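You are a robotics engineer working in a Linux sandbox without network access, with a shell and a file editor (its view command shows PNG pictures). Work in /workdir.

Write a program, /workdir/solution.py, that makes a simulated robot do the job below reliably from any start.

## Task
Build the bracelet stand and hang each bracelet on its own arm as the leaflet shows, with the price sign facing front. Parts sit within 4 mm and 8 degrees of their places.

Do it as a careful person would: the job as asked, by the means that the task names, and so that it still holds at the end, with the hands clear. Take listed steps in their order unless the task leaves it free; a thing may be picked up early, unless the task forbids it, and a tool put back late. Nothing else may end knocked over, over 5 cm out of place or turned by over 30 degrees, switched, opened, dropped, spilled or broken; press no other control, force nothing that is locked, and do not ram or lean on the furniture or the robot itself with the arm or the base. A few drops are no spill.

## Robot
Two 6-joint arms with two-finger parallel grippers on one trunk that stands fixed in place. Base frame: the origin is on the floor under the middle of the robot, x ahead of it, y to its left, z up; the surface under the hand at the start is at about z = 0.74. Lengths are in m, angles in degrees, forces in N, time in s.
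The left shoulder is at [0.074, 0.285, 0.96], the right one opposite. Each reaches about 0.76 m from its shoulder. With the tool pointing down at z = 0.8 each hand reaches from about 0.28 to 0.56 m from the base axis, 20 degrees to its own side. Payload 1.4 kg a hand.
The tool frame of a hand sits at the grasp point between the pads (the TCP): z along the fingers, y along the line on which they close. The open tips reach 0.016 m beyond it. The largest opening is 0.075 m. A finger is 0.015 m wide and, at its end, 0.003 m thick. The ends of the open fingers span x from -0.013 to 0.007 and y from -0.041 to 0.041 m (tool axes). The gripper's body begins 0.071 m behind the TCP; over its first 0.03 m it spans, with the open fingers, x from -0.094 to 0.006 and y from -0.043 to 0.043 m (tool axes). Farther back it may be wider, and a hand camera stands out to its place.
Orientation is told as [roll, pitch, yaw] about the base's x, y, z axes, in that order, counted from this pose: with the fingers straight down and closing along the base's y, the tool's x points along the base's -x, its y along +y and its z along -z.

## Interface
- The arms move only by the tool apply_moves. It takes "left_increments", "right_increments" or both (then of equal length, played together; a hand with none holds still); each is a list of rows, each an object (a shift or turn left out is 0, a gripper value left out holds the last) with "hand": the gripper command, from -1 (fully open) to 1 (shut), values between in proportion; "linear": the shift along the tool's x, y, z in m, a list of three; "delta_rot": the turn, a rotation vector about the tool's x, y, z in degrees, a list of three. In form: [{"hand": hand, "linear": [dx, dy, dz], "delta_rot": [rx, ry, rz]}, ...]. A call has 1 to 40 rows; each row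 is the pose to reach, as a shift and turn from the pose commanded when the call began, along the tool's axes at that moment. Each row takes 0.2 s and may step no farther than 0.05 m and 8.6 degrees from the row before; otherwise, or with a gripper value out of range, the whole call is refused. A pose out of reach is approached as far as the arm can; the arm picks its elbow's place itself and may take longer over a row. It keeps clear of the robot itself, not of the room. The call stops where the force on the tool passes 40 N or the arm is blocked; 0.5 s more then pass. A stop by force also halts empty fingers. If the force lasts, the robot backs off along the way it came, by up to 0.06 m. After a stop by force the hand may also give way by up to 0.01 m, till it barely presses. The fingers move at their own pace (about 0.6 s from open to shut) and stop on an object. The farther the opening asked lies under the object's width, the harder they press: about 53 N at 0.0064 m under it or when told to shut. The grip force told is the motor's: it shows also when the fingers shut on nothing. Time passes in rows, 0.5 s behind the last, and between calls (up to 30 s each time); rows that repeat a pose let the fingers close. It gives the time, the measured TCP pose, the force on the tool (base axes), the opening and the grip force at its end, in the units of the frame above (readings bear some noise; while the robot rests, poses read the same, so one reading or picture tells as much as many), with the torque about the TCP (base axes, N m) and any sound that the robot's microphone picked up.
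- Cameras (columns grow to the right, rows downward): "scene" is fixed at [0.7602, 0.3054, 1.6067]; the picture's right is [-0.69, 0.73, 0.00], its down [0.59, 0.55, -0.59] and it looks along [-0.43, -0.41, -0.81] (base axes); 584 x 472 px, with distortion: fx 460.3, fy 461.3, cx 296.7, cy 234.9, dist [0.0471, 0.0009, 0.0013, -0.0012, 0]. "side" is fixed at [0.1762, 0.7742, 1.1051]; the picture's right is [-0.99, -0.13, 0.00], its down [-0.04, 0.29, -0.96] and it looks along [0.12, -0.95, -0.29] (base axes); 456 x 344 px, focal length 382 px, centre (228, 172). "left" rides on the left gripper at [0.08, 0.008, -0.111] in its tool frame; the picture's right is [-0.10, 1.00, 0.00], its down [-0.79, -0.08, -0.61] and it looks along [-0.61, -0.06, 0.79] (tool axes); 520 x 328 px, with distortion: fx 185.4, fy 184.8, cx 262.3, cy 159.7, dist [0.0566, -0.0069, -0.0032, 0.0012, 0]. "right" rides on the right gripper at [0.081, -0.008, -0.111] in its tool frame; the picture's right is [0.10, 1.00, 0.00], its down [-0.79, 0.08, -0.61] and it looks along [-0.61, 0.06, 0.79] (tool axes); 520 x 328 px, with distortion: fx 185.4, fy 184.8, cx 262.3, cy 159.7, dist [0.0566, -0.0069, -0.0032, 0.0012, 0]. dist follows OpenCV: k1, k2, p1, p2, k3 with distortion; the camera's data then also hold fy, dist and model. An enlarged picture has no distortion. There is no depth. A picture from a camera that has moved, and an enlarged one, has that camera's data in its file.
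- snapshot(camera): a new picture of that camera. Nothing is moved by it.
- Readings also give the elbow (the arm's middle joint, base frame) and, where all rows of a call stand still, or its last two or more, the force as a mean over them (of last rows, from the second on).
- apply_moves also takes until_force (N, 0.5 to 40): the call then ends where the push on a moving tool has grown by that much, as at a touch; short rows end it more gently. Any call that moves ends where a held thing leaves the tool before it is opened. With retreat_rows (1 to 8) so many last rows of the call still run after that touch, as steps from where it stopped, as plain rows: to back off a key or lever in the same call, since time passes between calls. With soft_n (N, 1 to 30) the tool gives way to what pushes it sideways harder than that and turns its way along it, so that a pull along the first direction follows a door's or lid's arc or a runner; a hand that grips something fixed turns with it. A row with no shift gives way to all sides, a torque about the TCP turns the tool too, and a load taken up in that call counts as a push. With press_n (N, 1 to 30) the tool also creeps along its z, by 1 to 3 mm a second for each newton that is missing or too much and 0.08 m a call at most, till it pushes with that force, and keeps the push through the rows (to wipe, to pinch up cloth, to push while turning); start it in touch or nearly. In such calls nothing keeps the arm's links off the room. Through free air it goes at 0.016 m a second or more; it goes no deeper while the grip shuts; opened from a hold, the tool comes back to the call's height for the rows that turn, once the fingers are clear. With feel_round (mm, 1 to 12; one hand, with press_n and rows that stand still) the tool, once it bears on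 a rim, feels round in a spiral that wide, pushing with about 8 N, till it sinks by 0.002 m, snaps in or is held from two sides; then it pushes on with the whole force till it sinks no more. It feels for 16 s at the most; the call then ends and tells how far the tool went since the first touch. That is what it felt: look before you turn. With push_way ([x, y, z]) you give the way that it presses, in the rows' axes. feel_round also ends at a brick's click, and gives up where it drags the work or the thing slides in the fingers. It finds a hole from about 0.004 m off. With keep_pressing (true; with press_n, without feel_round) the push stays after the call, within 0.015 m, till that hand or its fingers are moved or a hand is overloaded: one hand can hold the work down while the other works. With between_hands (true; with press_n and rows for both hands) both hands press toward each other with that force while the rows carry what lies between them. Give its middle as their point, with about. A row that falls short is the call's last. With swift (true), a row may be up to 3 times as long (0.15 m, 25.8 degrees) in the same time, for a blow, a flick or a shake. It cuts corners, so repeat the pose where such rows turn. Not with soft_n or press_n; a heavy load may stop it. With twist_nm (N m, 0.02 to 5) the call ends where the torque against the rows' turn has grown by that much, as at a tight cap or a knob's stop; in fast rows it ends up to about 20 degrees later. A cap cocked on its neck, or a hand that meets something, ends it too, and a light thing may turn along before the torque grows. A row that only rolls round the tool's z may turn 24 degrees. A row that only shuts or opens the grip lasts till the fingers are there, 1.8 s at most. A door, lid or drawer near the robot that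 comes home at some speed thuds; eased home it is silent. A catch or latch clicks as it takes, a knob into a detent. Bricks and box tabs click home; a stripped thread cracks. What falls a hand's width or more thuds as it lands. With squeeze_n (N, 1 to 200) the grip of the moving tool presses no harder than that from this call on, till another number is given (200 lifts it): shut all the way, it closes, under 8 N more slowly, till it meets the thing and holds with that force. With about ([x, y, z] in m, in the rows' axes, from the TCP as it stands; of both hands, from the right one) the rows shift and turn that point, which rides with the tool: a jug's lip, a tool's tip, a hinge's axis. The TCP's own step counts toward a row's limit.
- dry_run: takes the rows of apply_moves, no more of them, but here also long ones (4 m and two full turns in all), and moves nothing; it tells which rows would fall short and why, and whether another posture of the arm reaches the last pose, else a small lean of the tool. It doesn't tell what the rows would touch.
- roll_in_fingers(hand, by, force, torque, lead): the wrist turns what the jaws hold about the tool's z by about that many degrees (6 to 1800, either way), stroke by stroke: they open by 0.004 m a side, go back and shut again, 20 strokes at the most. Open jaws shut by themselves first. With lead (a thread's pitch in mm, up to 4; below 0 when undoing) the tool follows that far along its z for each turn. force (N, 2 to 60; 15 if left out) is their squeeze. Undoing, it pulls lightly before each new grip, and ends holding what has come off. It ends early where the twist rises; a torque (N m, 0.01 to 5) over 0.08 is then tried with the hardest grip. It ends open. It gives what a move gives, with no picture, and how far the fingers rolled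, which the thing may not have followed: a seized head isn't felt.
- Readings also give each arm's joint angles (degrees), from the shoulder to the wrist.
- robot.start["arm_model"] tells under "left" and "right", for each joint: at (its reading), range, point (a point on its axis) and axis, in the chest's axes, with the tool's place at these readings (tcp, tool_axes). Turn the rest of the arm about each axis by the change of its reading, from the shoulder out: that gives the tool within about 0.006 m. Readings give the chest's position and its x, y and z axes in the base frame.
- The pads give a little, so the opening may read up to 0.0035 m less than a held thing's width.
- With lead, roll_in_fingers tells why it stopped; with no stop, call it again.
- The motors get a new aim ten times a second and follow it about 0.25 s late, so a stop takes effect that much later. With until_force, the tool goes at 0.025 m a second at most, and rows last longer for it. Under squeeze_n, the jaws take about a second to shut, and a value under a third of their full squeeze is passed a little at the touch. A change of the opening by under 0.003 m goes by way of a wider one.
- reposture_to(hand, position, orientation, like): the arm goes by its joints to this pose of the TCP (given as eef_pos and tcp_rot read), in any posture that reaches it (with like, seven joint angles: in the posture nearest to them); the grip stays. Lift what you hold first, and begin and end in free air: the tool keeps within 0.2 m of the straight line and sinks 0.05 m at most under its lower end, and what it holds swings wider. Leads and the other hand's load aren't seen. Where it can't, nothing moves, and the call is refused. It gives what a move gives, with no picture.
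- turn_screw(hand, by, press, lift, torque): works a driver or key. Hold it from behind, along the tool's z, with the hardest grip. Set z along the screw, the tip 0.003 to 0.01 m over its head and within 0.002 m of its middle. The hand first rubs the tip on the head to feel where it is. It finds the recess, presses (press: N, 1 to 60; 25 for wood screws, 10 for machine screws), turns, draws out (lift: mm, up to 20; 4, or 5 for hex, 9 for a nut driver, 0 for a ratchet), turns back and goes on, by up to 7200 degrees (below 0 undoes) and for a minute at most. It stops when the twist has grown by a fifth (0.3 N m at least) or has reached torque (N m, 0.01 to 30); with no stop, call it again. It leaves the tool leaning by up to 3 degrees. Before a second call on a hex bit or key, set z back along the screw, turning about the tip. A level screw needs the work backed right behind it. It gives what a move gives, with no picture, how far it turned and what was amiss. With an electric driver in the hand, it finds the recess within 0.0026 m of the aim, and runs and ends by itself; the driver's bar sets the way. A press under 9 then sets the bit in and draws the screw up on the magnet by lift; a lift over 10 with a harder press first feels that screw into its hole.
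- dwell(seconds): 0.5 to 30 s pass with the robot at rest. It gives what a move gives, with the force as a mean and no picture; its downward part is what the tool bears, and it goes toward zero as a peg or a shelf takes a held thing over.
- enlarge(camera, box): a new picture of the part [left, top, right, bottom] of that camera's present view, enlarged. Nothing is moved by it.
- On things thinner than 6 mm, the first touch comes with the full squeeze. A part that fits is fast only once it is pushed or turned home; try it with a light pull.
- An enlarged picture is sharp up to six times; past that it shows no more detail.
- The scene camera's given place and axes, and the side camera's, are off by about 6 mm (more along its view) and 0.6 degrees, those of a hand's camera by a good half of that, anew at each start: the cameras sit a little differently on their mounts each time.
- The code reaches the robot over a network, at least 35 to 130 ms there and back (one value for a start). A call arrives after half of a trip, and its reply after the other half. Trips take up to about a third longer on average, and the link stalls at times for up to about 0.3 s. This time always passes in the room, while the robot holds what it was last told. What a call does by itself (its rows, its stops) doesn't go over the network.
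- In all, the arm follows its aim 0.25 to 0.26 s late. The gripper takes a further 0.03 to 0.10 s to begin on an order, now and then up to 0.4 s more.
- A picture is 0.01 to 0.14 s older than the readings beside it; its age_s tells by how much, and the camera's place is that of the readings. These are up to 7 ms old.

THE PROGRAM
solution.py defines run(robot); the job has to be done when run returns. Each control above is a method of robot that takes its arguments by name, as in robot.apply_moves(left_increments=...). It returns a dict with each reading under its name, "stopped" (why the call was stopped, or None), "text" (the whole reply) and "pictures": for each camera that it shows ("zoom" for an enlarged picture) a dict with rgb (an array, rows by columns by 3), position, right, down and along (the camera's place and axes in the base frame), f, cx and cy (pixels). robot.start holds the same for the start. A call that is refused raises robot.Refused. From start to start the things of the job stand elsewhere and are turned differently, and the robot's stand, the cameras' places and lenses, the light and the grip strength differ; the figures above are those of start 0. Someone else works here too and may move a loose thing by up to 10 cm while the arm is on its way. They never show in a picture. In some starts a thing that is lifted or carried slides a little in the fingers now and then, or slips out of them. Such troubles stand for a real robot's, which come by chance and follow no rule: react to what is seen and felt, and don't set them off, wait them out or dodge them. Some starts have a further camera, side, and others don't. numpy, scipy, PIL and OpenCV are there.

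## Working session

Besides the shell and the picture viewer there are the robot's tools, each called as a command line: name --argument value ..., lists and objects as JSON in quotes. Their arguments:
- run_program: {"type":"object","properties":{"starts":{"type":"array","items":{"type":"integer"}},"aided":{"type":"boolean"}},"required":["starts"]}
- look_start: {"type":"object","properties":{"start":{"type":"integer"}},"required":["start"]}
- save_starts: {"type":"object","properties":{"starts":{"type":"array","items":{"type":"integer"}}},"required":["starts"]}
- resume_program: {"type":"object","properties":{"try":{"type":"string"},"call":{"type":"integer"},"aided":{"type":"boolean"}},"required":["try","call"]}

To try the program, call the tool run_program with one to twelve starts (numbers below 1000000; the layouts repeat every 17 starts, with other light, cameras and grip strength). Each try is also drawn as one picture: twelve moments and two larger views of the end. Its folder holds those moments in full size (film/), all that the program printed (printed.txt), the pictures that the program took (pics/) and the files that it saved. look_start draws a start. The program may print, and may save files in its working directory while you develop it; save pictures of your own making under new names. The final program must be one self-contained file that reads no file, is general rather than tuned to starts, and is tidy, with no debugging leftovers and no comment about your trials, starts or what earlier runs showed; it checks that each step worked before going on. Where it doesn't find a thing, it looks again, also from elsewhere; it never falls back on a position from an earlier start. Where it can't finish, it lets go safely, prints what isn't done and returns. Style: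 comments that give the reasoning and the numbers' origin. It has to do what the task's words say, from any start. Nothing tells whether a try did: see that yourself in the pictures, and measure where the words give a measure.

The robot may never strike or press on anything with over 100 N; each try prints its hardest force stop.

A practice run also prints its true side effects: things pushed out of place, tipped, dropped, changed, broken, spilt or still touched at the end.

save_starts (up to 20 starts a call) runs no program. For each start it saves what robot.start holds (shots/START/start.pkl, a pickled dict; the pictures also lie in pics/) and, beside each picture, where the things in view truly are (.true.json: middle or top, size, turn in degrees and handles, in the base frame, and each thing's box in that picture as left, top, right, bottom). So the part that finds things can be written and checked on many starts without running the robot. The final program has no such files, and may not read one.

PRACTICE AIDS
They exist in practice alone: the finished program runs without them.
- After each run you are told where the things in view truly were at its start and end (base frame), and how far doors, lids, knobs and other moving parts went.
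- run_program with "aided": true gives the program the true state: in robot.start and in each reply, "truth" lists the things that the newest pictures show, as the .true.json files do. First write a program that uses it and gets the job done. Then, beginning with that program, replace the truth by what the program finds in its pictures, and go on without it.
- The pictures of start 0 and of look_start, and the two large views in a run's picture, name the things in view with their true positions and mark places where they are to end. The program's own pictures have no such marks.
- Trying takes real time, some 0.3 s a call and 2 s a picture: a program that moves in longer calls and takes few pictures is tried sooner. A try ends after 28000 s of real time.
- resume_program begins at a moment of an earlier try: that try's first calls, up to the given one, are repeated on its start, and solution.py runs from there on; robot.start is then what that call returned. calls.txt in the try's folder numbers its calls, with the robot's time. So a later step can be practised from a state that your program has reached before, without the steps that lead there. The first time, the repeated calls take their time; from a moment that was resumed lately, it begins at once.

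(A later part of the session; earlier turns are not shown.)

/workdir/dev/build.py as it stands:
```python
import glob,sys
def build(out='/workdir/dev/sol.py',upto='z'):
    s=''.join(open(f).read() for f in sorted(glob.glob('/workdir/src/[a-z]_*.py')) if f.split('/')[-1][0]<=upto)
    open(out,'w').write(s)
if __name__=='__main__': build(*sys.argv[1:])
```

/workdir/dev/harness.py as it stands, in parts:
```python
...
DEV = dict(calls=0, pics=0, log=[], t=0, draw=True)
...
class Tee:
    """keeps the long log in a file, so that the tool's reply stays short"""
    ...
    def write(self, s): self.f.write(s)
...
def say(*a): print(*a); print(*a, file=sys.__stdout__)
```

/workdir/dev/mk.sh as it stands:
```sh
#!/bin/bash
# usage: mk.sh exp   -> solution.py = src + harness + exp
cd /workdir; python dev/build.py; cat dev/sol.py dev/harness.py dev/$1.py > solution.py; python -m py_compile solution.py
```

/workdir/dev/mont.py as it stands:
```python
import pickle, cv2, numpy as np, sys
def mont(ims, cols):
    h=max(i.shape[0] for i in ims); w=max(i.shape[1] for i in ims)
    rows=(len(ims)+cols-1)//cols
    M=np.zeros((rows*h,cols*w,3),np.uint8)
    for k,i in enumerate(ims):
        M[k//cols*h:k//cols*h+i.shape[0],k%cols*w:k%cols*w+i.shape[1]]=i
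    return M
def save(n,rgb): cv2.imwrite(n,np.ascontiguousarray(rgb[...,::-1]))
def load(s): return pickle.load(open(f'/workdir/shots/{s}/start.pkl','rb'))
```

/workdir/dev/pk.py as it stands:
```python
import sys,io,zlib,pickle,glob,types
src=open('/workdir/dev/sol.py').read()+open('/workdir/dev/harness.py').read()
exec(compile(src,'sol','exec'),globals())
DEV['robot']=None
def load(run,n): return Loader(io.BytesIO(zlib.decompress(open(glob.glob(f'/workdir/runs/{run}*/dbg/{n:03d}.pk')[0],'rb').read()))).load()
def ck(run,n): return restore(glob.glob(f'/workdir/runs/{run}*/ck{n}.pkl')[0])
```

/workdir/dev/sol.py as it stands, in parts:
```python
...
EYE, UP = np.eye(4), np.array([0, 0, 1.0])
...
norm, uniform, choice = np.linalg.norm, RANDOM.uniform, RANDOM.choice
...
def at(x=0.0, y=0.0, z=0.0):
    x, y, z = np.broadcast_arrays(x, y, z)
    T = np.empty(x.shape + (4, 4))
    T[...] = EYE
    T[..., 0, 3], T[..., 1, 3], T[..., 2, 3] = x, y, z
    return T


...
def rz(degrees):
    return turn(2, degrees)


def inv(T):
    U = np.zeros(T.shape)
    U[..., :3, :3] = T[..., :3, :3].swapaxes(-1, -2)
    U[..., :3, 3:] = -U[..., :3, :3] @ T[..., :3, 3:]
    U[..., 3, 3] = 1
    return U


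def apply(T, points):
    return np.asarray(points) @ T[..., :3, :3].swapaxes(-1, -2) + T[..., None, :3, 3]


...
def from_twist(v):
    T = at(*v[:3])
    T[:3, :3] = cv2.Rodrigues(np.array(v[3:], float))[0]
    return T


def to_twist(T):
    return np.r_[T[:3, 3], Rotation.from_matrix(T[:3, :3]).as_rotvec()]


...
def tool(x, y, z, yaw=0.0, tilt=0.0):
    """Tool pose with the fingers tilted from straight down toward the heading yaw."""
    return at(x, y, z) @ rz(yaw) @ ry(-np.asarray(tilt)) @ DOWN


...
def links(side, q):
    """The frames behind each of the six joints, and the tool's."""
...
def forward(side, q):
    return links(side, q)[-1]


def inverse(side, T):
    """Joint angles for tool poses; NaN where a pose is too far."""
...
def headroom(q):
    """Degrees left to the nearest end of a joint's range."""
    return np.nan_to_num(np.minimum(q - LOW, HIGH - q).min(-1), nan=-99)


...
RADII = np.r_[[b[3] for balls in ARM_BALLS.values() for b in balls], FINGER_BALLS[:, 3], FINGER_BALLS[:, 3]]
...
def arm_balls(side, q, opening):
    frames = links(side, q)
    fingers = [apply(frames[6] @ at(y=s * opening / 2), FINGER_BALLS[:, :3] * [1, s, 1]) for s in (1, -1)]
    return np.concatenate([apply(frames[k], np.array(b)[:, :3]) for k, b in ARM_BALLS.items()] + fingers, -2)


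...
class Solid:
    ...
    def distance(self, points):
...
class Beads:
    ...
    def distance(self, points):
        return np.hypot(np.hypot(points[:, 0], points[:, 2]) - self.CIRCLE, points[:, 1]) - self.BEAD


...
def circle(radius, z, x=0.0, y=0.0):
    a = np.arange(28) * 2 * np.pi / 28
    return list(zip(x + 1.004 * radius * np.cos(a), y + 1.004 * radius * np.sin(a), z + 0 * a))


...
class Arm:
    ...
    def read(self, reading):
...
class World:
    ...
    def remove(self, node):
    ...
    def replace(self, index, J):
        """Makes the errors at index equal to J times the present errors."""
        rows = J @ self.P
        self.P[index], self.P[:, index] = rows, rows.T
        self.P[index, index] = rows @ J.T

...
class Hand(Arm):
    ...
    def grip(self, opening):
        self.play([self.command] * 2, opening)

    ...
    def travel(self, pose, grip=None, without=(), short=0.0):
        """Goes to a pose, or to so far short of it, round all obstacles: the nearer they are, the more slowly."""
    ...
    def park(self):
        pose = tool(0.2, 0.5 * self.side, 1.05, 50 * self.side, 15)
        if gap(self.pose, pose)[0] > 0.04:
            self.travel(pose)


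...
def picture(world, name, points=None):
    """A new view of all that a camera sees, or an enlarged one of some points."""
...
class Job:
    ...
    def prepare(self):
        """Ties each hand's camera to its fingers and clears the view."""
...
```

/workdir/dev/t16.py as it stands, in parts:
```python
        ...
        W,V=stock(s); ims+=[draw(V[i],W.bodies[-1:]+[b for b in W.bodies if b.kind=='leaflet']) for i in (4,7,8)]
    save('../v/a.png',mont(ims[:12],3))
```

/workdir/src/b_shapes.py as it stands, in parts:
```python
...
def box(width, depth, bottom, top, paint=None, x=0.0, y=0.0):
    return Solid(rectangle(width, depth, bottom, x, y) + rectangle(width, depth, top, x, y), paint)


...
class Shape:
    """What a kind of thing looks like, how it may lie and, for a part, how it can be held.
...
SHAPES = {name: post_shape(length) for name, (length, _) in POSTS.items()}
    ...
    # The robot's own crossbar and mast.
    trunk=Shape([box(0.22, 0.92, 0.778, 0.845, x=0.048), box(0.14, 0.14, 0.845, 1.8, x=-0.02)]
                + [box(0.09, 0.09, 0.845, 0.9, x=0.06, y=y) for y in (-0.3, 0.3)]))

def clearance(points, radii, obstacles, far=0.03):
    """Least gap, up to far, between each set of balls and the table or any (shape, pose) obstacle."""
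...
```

```bash
cd /workdir; python - <<'E'
def sub(f,a,b,n=1):
    s=open(f).read(); assert s.count(a)>=1,(f,a); open(f,'w').write(s.replace(a,b) if n==0 else s.replace(a,b,n))
sub('src/b_shapes.py','''    trunk=Shape([box(0.22, 0.92, 0.778, 0.845, x=0.048), box(0.14, 0.14, 0.845, 1.8, x=-0.02)]
                + [box(0.09, 0.09, 0.845, 0.9, x=0.06, y=y) for y in (-0.3, 0.3)]))''','''    trunk=Shape([box(0.24, 0.9, 0.805, 0.878, x=0.04), box(0.07, 0.07, 0.878, 1.8, x=-0.047)]
                + [box(0.08, 0.08, 0.878, 0.93, x=0.06, y=y) for y in (-0.3, 0.3)]))''')
E
cat > dev/exp7.py <<'E'
def run(robot):
    DEV['robot']=robot; sys.stdout=Tee()
    job=Job(robot); job.prepare(); W=job.world; rec=[]
    for h in job.hands:
        s=h.side; h.travel(tool(.33,.15*s,1.02,-20*s,10)); h.grip(.03)
        for k,(x,y,z,yaw,tilt) in enumerate([(.26,.1,.98,0,0),(.3,.1,.97,0,-20),(.33,.3,.93,0,-15),(.3,.2,.93,-60,10)]):
            try:
                h.travel(tool(x,y*s,z,yaw*s,tilt)); v=picture(W,h.name); pickle.dump((v.pose,v.f,v.centre,v.rgb),open(f'v{s}_{k}.pkl','wb')); W.remove(v)
            except Trouble as e: print(e)
        h.travel(tool(.33,.15*s,1.02,-20*s,10))
        obs=[(SHAPES['trunk'],EYE)]; n=0
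        while n<220:
            mode=n%2
            B=tool(uniform(.12,.36),s*uniform(-.12,.5),uniform(.77,1.05 if mode else .92),uniform(-120,120),uniform(0,95))@rz(uniform(-120,120))
            qb=inverse(s,B)
            if headroom(qb)<3: continue
            P=arm_balls(s,qb,.03); rb=clearance(P[None],RADII,obs)[0]
            own=(cdist(P[6:],P[:4])-RADII[6:,None]-RADII[:4])[3:].min()
            if (P[:,2]-RADII).min()<.745: continue
            if not (mode==0 and -.03<rb<.01 or mode==1 and rb>.02 and own<.03): continue
            A=at(.06,0,.06*(1-mode))@B; qa=inverse(s,A)
            if headroom(qa)<3: continue
            Q=np.linspace(h.q,qa,14)[1:]
            if clearance(arm_balls(s,Q,.03),RADII,obs).min()<.025: continue
            poses=np.vstack([forward(s,Q),[A@from_twist(to_twist(inv(A)@B)*t) for t in np.linspace(0,1,21)[1:]]])
            tw=[to_twist(inv(h.command)@p) for p in poses]
            try: r=robot.dry_run(**{h.name+'_increments':[{"linear":t[:3].tolist(),"delta_rot":np.degrees(t[3:]).tolist()} for t in tw]})
            except robot.Refused as e: print(e); n+=1; continue
            rec.append((s,poses,r['text'])); n+=1
        pickle.dump(rec,open('rec.pkl','wb')); h.park()
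    say(rec[0][2],rec[1][2],rec[2][2])
E
bash dev/mk.sh exp7
```

```text
(no output)
```

run_program --starts '[4]'

```text
start 4: the program ran to its end; ended at 125 s after 466 calls; force stops 0; side effects: none; picture: runs/024_start4/film.png
truly, at the start (base frame, m): stand base middle [0.373, -0.04, 0.753], turned -98.0 degrees; short post middle [0.592, -0.12, 0.785], turned 94.0 degrees; linen bracelet bar middle [0.423, 0.193, 0.756], turned -88.0 degrees; medium post middle [0.553, -0.271, 0.818], turned -103.0 degrees; linen bracelet bar middle [0.492, 0.222, 0.756], turned -82.0 degrees; tall post middle [0.521, -0.407, 0.846], turned -103.0 degrees; linen bracelet bar middle [0.591, 0.087, 0.756], turned -88.0 degrees; red stone bracelet middle [0.336, -0.367, 0.786], turned -68.0 degrees; orange stone bracelet middle [0.319, 0.223, 0.786], turned -70.0 degrees; green stone bracelet middle [0.3, 0.275, 0.786], turned -70.0 degrees; black stone bracelet middle [0.294, -0.265, 0.786], turned -68.0 degrees; blue stone bracelet middle [0.315, -0.316, 0.786], turned -68.0 degrees; pink stone bracelet middle [0.338, 0.169, 0.786], turned -70.0 degrees; bracelet price sign middle [0.48, -0.284, 0.779], turned -103.0 degrees; ring cone middle [0.64, -0.279, 0.776], turned 77.0 degrees; bracelet holder middle [0.319, 0.222, 0.754], turned -70.0 degrees
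truly, at the end (base frame, m): stand base middle [0.373, -0.04, 0.753], turned -98.0 degrees; short post middle [0.592, -0.12, 0.785], turned 94.0 degrees; linen bracelet bar middle [0.423, 0.193, 0.756], turned -88.0 degrees; medium post middle [0.553, -0.271, 0.818], turned -103.0 degrees; linen bracelet bar middle [0.492, 0.222, 0.756], turned -82.0 degrees; tall post middle [0.521, -0.407, 0.846], turned -103.0 degrees; linen bracelet bar middle [0.591, 0.087, 0.756], turned -88.0 degrees; red stone bracelet middle [0.336, -0.367, 0.786], turned -68.0 degrees; orange stone bracelet middle [0.319, 0.223, 0.786], turned -70.0 degrees; green stone bracelet middle [0.3, 0.275, 0.786], turned -70.0 degrees; black stone bracelet middle [0.294, -0.265, 0.786], turned -68.0 degrees; blue stone bracelet middle [0.315, -0.316, 0.786], turned -68.0 degrees; pink stone bracelet middle [0.338, 0.169, 0.786], turned -70.0 degrees; bracelet price sign middle [0.48, -0.284, 0.779], turned -103.0 degrees; ring cone middle [0.64, -0.279, 0.776], turned 77.0 degrees; bracelet holder middle [0.315, -0.317, 0.754], turned -68.0 degrees
every row is in reach every row is in reach left hand would fall short: row 31, 32, 33 (row 31: the arm would meet the robot's body; short by 0.005 m and 0.0 degrees; no clear posture reaches the last pose from here)
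```

```bash
cd /workdir/dev; cat > t34.py <<'E'
from pk import *
import re,collections
from mont import mont,save
R=pickle.load(open('../runs/024_start4/rec.pkl','rb')); obs=[(SHAPES['trunk'],EYE)]
print(collections.Counter(re.sub(r'[\d.]+(, [\d.]+)*','N',r[2])[:110].replace('right','left') for r in R).most_common(8))
bad=[];ok=[]
for s,P,t in R:
    m=re.search(r'\(row (\d+): ([^;]*); short by ([\d.]+) m and ([\d.]+)',t)
    def info(p):
        q=inverse(s,p); B=arm_balls(s,q,.03); d=SHAPES['trunk'].distance(B)-RADII
        own=(cdist(B[8:],B[:4])-RADII[8:,None]-RADII[:4]); i=np.unravel_index(own.argmin(),own.shape)
        return s,d.min()*1e3,d.argmin(),B[d.argmin()]*1e3,own.min()*1e3,i[0]+8,i[1],q
    if m and 'body' in m[2]:
        k=int(m[1])-1
        if k>13: bad.append(info(P[k-1])+(float(m[3]),))
    elif not m: ok.append(info(P[-1]))
print(len(bad),len(ok))
G=collections.defaultdict(list)
for b in bad:
    if b[1]<35: G[b[2]].append((round(b[1]),'top' if b[3][2]>878 and b[3][0]<160 else 'front' if b[3][2]<878 else 'edge'))
for k in sorted(G): print('ball',k,[ (w,sorted(d for d,x in G[k] if x==w)) for w in ('top','front','edge') if any(x==w for d,x in G[k])])
print('ok least trunk',sorted((round(b[1]),int(b[2])) for b in ok)[:25])
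print('ok least own',sorted((round(b[4]),int(b[5])) for b in ok)[:25])
for b in [b for b in bad if b[1]>=35][:30]: print(b[0],'%.0f %d own %.0f %d %d'%(b[1],b[2],b[4],b[5],b[6]),b[7].round())
ims=[]
for s in (1,-1):
  for k in range(4):
    try: T,f,c,rgb=pickle.load(open(f'../runs/024_start4/v{s}_{k}.pkl','rb'))
    except: continue
    im=rgb.copy()
    for x,z,col in ((.16,.878,(0,255,255)),(.16,.805,(255,255,0))):
        P=apply(inv(T),[(x,y,z) for y in np.linspace(-.45,.45,91)]); P=P[P[:,2]>.01]
        for u in P[:,:2]/P[:,2:]*f+c: cv2.circle(im,tuple(u.round().astype(int).clip(-9999,9999).tolist()),1,col,-1)
    ims.append(im)
save('../v/a.png',mont(ims[:6],3))
E
python t34.py
```

```text
[('every row is in reach', 308), ("left hand would fall short: row N (row N: the arm would meet the robot's body; short by N m and N degrees; no", 66), ("left hand would fall short: row N (row N: the arm would meet the robot's body; short by N m and N degrees; no ", 63), ("left hand would fall short: row N (row N: the arm would meet the robot's body; short by N m and N degrees; ano", 1), ('left hand would fall short: row N (row N: joint N at its end (N is at the shoulder); short by N m and N degre', 1), ("left hand would fall short: row N (row N: the arm would meet the robot's body; short by N m and N degrees; an", 1)]
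123 308
ball 0 [('top', [18, 20])]
ball 14 [('edge', [-6, -1])]
ball 15 [('edge', [-9])]
ball 17 [('top', [-23, -20, -11, -11, -8, -7, -6, -2, 1, 10, 15, 16, 21, 24, 25, 25, 26, 28, 31, 33, 34, 35]), ('front', [-23, -14, -13, -12, -11, -10, -8, -7, -4, -2, -1]), ('edge', [0])]
ball 21 [('front', [0])]
ball 30 [('front', [-3, 3])]
ball 32 [('front', [-1]), ('edge', [-8, -1])]
ball 36 [('top', [0])]
ball 37 [('top', [8, 23, 30])]
ball 39 [('front', [-13])]
ball 43 [('edge', [10])]
ball 44 [('front', [-9])]
ball 46 [('front', [-12, -4])]
ball 47 [('front', [-15, -13])]
ball 49 [('edge', [31])]
ball 55 [('front', [-11])]
ball 56 [('top', [-14]), ('front', [-9, -3, -2, 0, 3]), ('edge', [-7, -5])]
ball 57 [('front', [-10]), ('edge', [28])]
ball 58 [('top', [-12])]
ball 59 [('front', [-19])]
ball 60 [('top', [10, 33, 34]), ('front', [3]), ('edge', [25, 35])]
ball 66 [('front', [-19, -10, -2]), ('edge', [-3])]
ball 69 [('edge', [-3, 27])]
ball 72 [('front', [-13, -12])]
ball 77 [('front', [-11])]
ball 79 [('front', [-2, 1, 4])]
ball 80 [('front', [-19, -4, 0])]
ok least trunk [(-26, 17), (-25, 55), (-23, 17), (-22, 17), (-22, 17), (-21, 17), (-21, 17), (-21, 17), (-21, 17), (-21, 17), (-21, 80), (-19, 57), (-18, 17), (-17, 17), (-17, 17), (-17, 17), (-17, 17), (-17, 17), (-16, 17), (-15, 17), (-15, 49), (-14, 17), (-14, 17), (-13, 17), (-13, 17)]
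ok least own [(-14, 17), (-14, 17), (-14, 17), (-13, 17), (-11, 17), (-9, 17), (-9, 17), (-8, 17), (-8, 17), (-7, 17), (-7, 17), (-5, 17), (-5, 17), (-5, 17), (-4, 17), (-3, 17), (-3, 17), (-3, 17), (-2, 17), (-2, 17), (-2, 17), (-2, 17), (-2, 17), (-1, 17), (-1, 17)]
1 41 0 own -27 17 0 [-22. -40. 147.  66. -47.   3.]
1 35 37 own -13 17 0 [ 67. -27. 135.  62.   9.  -1.]
1 53 0 own -6 17 0 [  1. -22. 136.  58. -17.  -1.]
1 41 0 own -7 17 1 [ 12. -41. 135.  73.  22.  -8.]
1 37 0 own 6 17 0 [-45. -46. 146.  49.  -5.  15.]
1 57 0 own -9 17 0 [-42.  -8. 135.  62. -46. -10.]
1 48 59 own -19 17 0 [  2.   5. 131.  79. -48. -23.]
1 45 0 own -18 17 1 [-27. -36. 132.  79. -32. -16.]
1 43 0 own -18 17 0 [ -6. -38. 138.  73. -28.   1.]
1 48 44 own -14 17 0 [ 71. -24. 143.  63.  39.  -8.]
1 50 0 own -18 17 0 [-21. -28. 137.  65. -50.  -9.]
1 38 0 own -3 17 0 [ 25. -45. 141.  58.  15. -15.]
1 42 37 own -17 17 0 [-13. -32. 136.  72.  10.  17.]
1 50 0 own -3 17 0 [-14. -28. 140.  54.  55.   1.]
1 39 0 own -7 17 0 [-72. -43. 153.  47. -60.  14.]
-1 48 0 own -19 17 0 [ 39. -32. 134.  74.  16.  14.]
-1 46 0 own -9 17 0 [ 15. -34. 135.  61. -33. -10.]
-1 39 17 own 7 17 0 [ 15.   1. 138.  51.  31.   6.]
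-1 49 56 own -7 17 0 [ 48.   7. 140.  56.  62.   5.]
-1 45 0 own 0 17 0 [  1. -36. 137.  55.  35.   6.]
-1 41 60 own -17 17 1 [-32. -30. 133.  75.   1.   3.]
-1 52 17 own -4 17 0 [ -9.   7. 133.  68. -61. -29.]
-1 47 17 own 6 17 0 [  0. -16. 134.  69. -64. -38.]
-1 42 17 own 10 17 0 [-20. -12. 138.  51. -31.  -9.]
-1 47 0 own -12 17 0 [-12. -32. 145.  58. -72.   2.]
-1 46 0 own -2 17 0 [ 38. -34. 137.  55.   9.  -2.]
-1 40 0 own 17 17 0 [  7. -42. 142.  44. -27.   7.]
-1 37 0 own 8 17 0 [ 20. -45. 140.  50. -12. -11.]
-1 41 0 own -4 17 0 [-81. -41. 139.  58. -33.   7.]
-1 55 0 own -21 17 0 [ 77. -18. 134.  71.  43.  15.]
```

View /workdir/v/a.png

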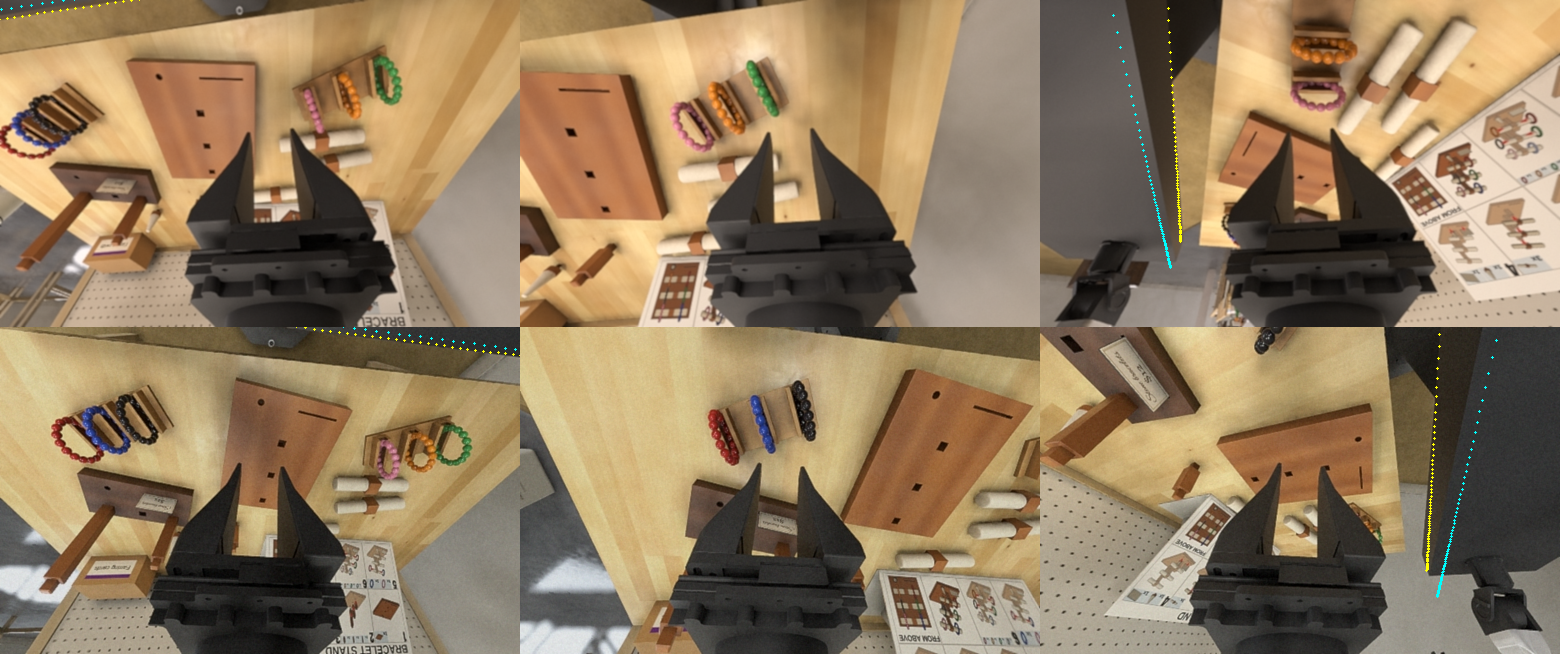

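```bash
cd /workdir/dev; cat > t35.py <<'E'
from pk import *
import re
from scipy.optimize import minimize
R=pickle.load(open('../runs/024_start4/rec.pkl','rb'))
Q=[];lab=[];S=[]
for s,P,t in R:
    m=re.search(r'\(row (\d+): ([^;]*); short by ([\d.]+) m and ([\d.]+)',t)
    if m and 'body' in m[2]:
        k=int(m[1])-1
        if k>13: Q+=[inverse(s,P[k]),inverse(s,P[k-2])]; lab+=[-1,1]; S+=[s,s]
    elif not m: Q+=[inverse(s,P[-1])]; lab+=[1]; S+=[s]
Q=np.array(Q);lab=np.array(lab);S=np.array(S)
B=np.array([arm_balls(s,q,.03) for s,q in zip(S,Q)]); F=[links(s,q) for s,q in zip(S,Q)]
U=np.array([apply(inv(f[1]),b) for f,b in zip(F,B)])  # in upper arm frame
def parts(p):
    xf,zt,zb,rc,ru,rs,rcol=p; r=RADII.copy(); r[17]=rc
    d=np.stack([abs(B[...,0]-(xf-.12))-.12,abs(B[...,1])-.45,abs(B[...,2]-(zt+zb)/2)-(zt-zb)/2],-1)
    slab=(norm(np.maximum(d,0),axis=-1)+np.minimum(d.max(-1),0)-r)[:,4:]
    up=(np.sqrt(U[...,0]**2+U[...,1]**2+(U[...,2]-np.clip(U[...,2],.05,.25))**2)-r-ru)[:,10:]
    sh=(norm(U,axis=-1)-r-rs)[:,10:]
    col=(np.sqrt((B[...,0]-.06)**2+(B[...,1]-.3*S[:,None])**2+(B[...,2]-np.clip(B[...,2],.8,.93))**2)-r-rcol)[:,10:]
    return slab,up,sh,col
def cl(p): return np.min([x.min(1) for x in parts(p)],0)
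def loss(p): return np.log1p(np.exp(-lab*cl(p)/.002)).sum()
best=min((minimize(loss,np.array([.16,.878,.805,.02,.04,.05,.04])+np.random.normal(0,.008,7),method='Nelder-Mead',options=dict(maxfev=1500)) for _ in range(5)),key=lambda r:r.fun)
p=best.x; np.set_printoptions(precision=3); print(p,best.fun)
c=cl(p); print('fail clear',np.percentile(c[lab<0],[0,10,50,90,95,100])*1e3,'ok',np.percentile(c[lab>0],[0,2,5,10,50])*1e3)
A=parts(p); w=np.argmin([x.min(1) for x in A],0)
for k in range(4): print(k,[(int(A[k][i].argmin()+(4 if k==0 else 10)),round(c[i]*1e3)) for i in np.flatnonzero((w==k)&(lab<0))])
E
python t35.py
```

```text
[ 0.161  0.855  0.82   0.016  0.038  0.045 -0.01 ] 220.94471171895424
fail clear [-15.793  -7.706  -1.726   5.614   7.71   20.153] ok [-10.277  -5.7    -1.814   0.911  12.348]
0 [(69, -4), (56, -4), (56, -1), (30, -7), (17, 20), (17, -5), (56, -4), (56, -3), (59, 1), (21, -2), (53, -5), (17, -7), (80, -7), (79, 0), (40, 0), (79, -2), (17, 7), (56, 1), (60, -1), (37, 2), (76, 0), (14, -3), (53, -2), (79, -4), (21, -4), (53, 0), (17, -3), (17, -4), (56, -12), (53, 2), (60, 1), (46, -1), (49, -3), (80, -4), (41, -4), (69, -4), (79, -6), (60, -11), (17, 3), (57, -2), (17, -6), (17, -2), (50, -7), (76, 2), (56, -3), (17, 8), (36, 20), (43, 0), (23, -2), (79, 4), (56, -7), (63, 0), (17, -3), (17, 5), (50, -7), (53, 0), (56, -7), (44, -1), (44, -7), (79, -10)]
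1 [(17, -16), (17, -1), (17, 1), (17, -7), (17, 1), (17, -3), (17, 1), (17, -8), (17, -9), (17, -11), (17, -2), (17, -5), (17, 6), (17, -4), (17, -3), (17, 7), (17, 1), (17, -6), (17, 2), (17, 9), (17, 2), (17, 5), (17, -8), (17, 3), (17, -8), (17, 1), (17, 3), (17, 12), (17, 3), (17, 7), (17, -8), (17, -1)]
2 [(79, -1), (17, 4), (17, -6), (17, -5), (32, -1), (17, -10), (17, -3), (17, 6), (17, -13), (17, -4), (17, -3), (17, 6), (17, 1), (18, 17), (17, -1), (79, -3), (17, -10), (17, -9), (17, -1), (30, 2), (17, 0), (15, -4), (17, 5), (17, -4), (18, 3), (17, -4), (17, -1), (17, 3), (17, -3), (17, 13), (18, 3)]
3 []
```

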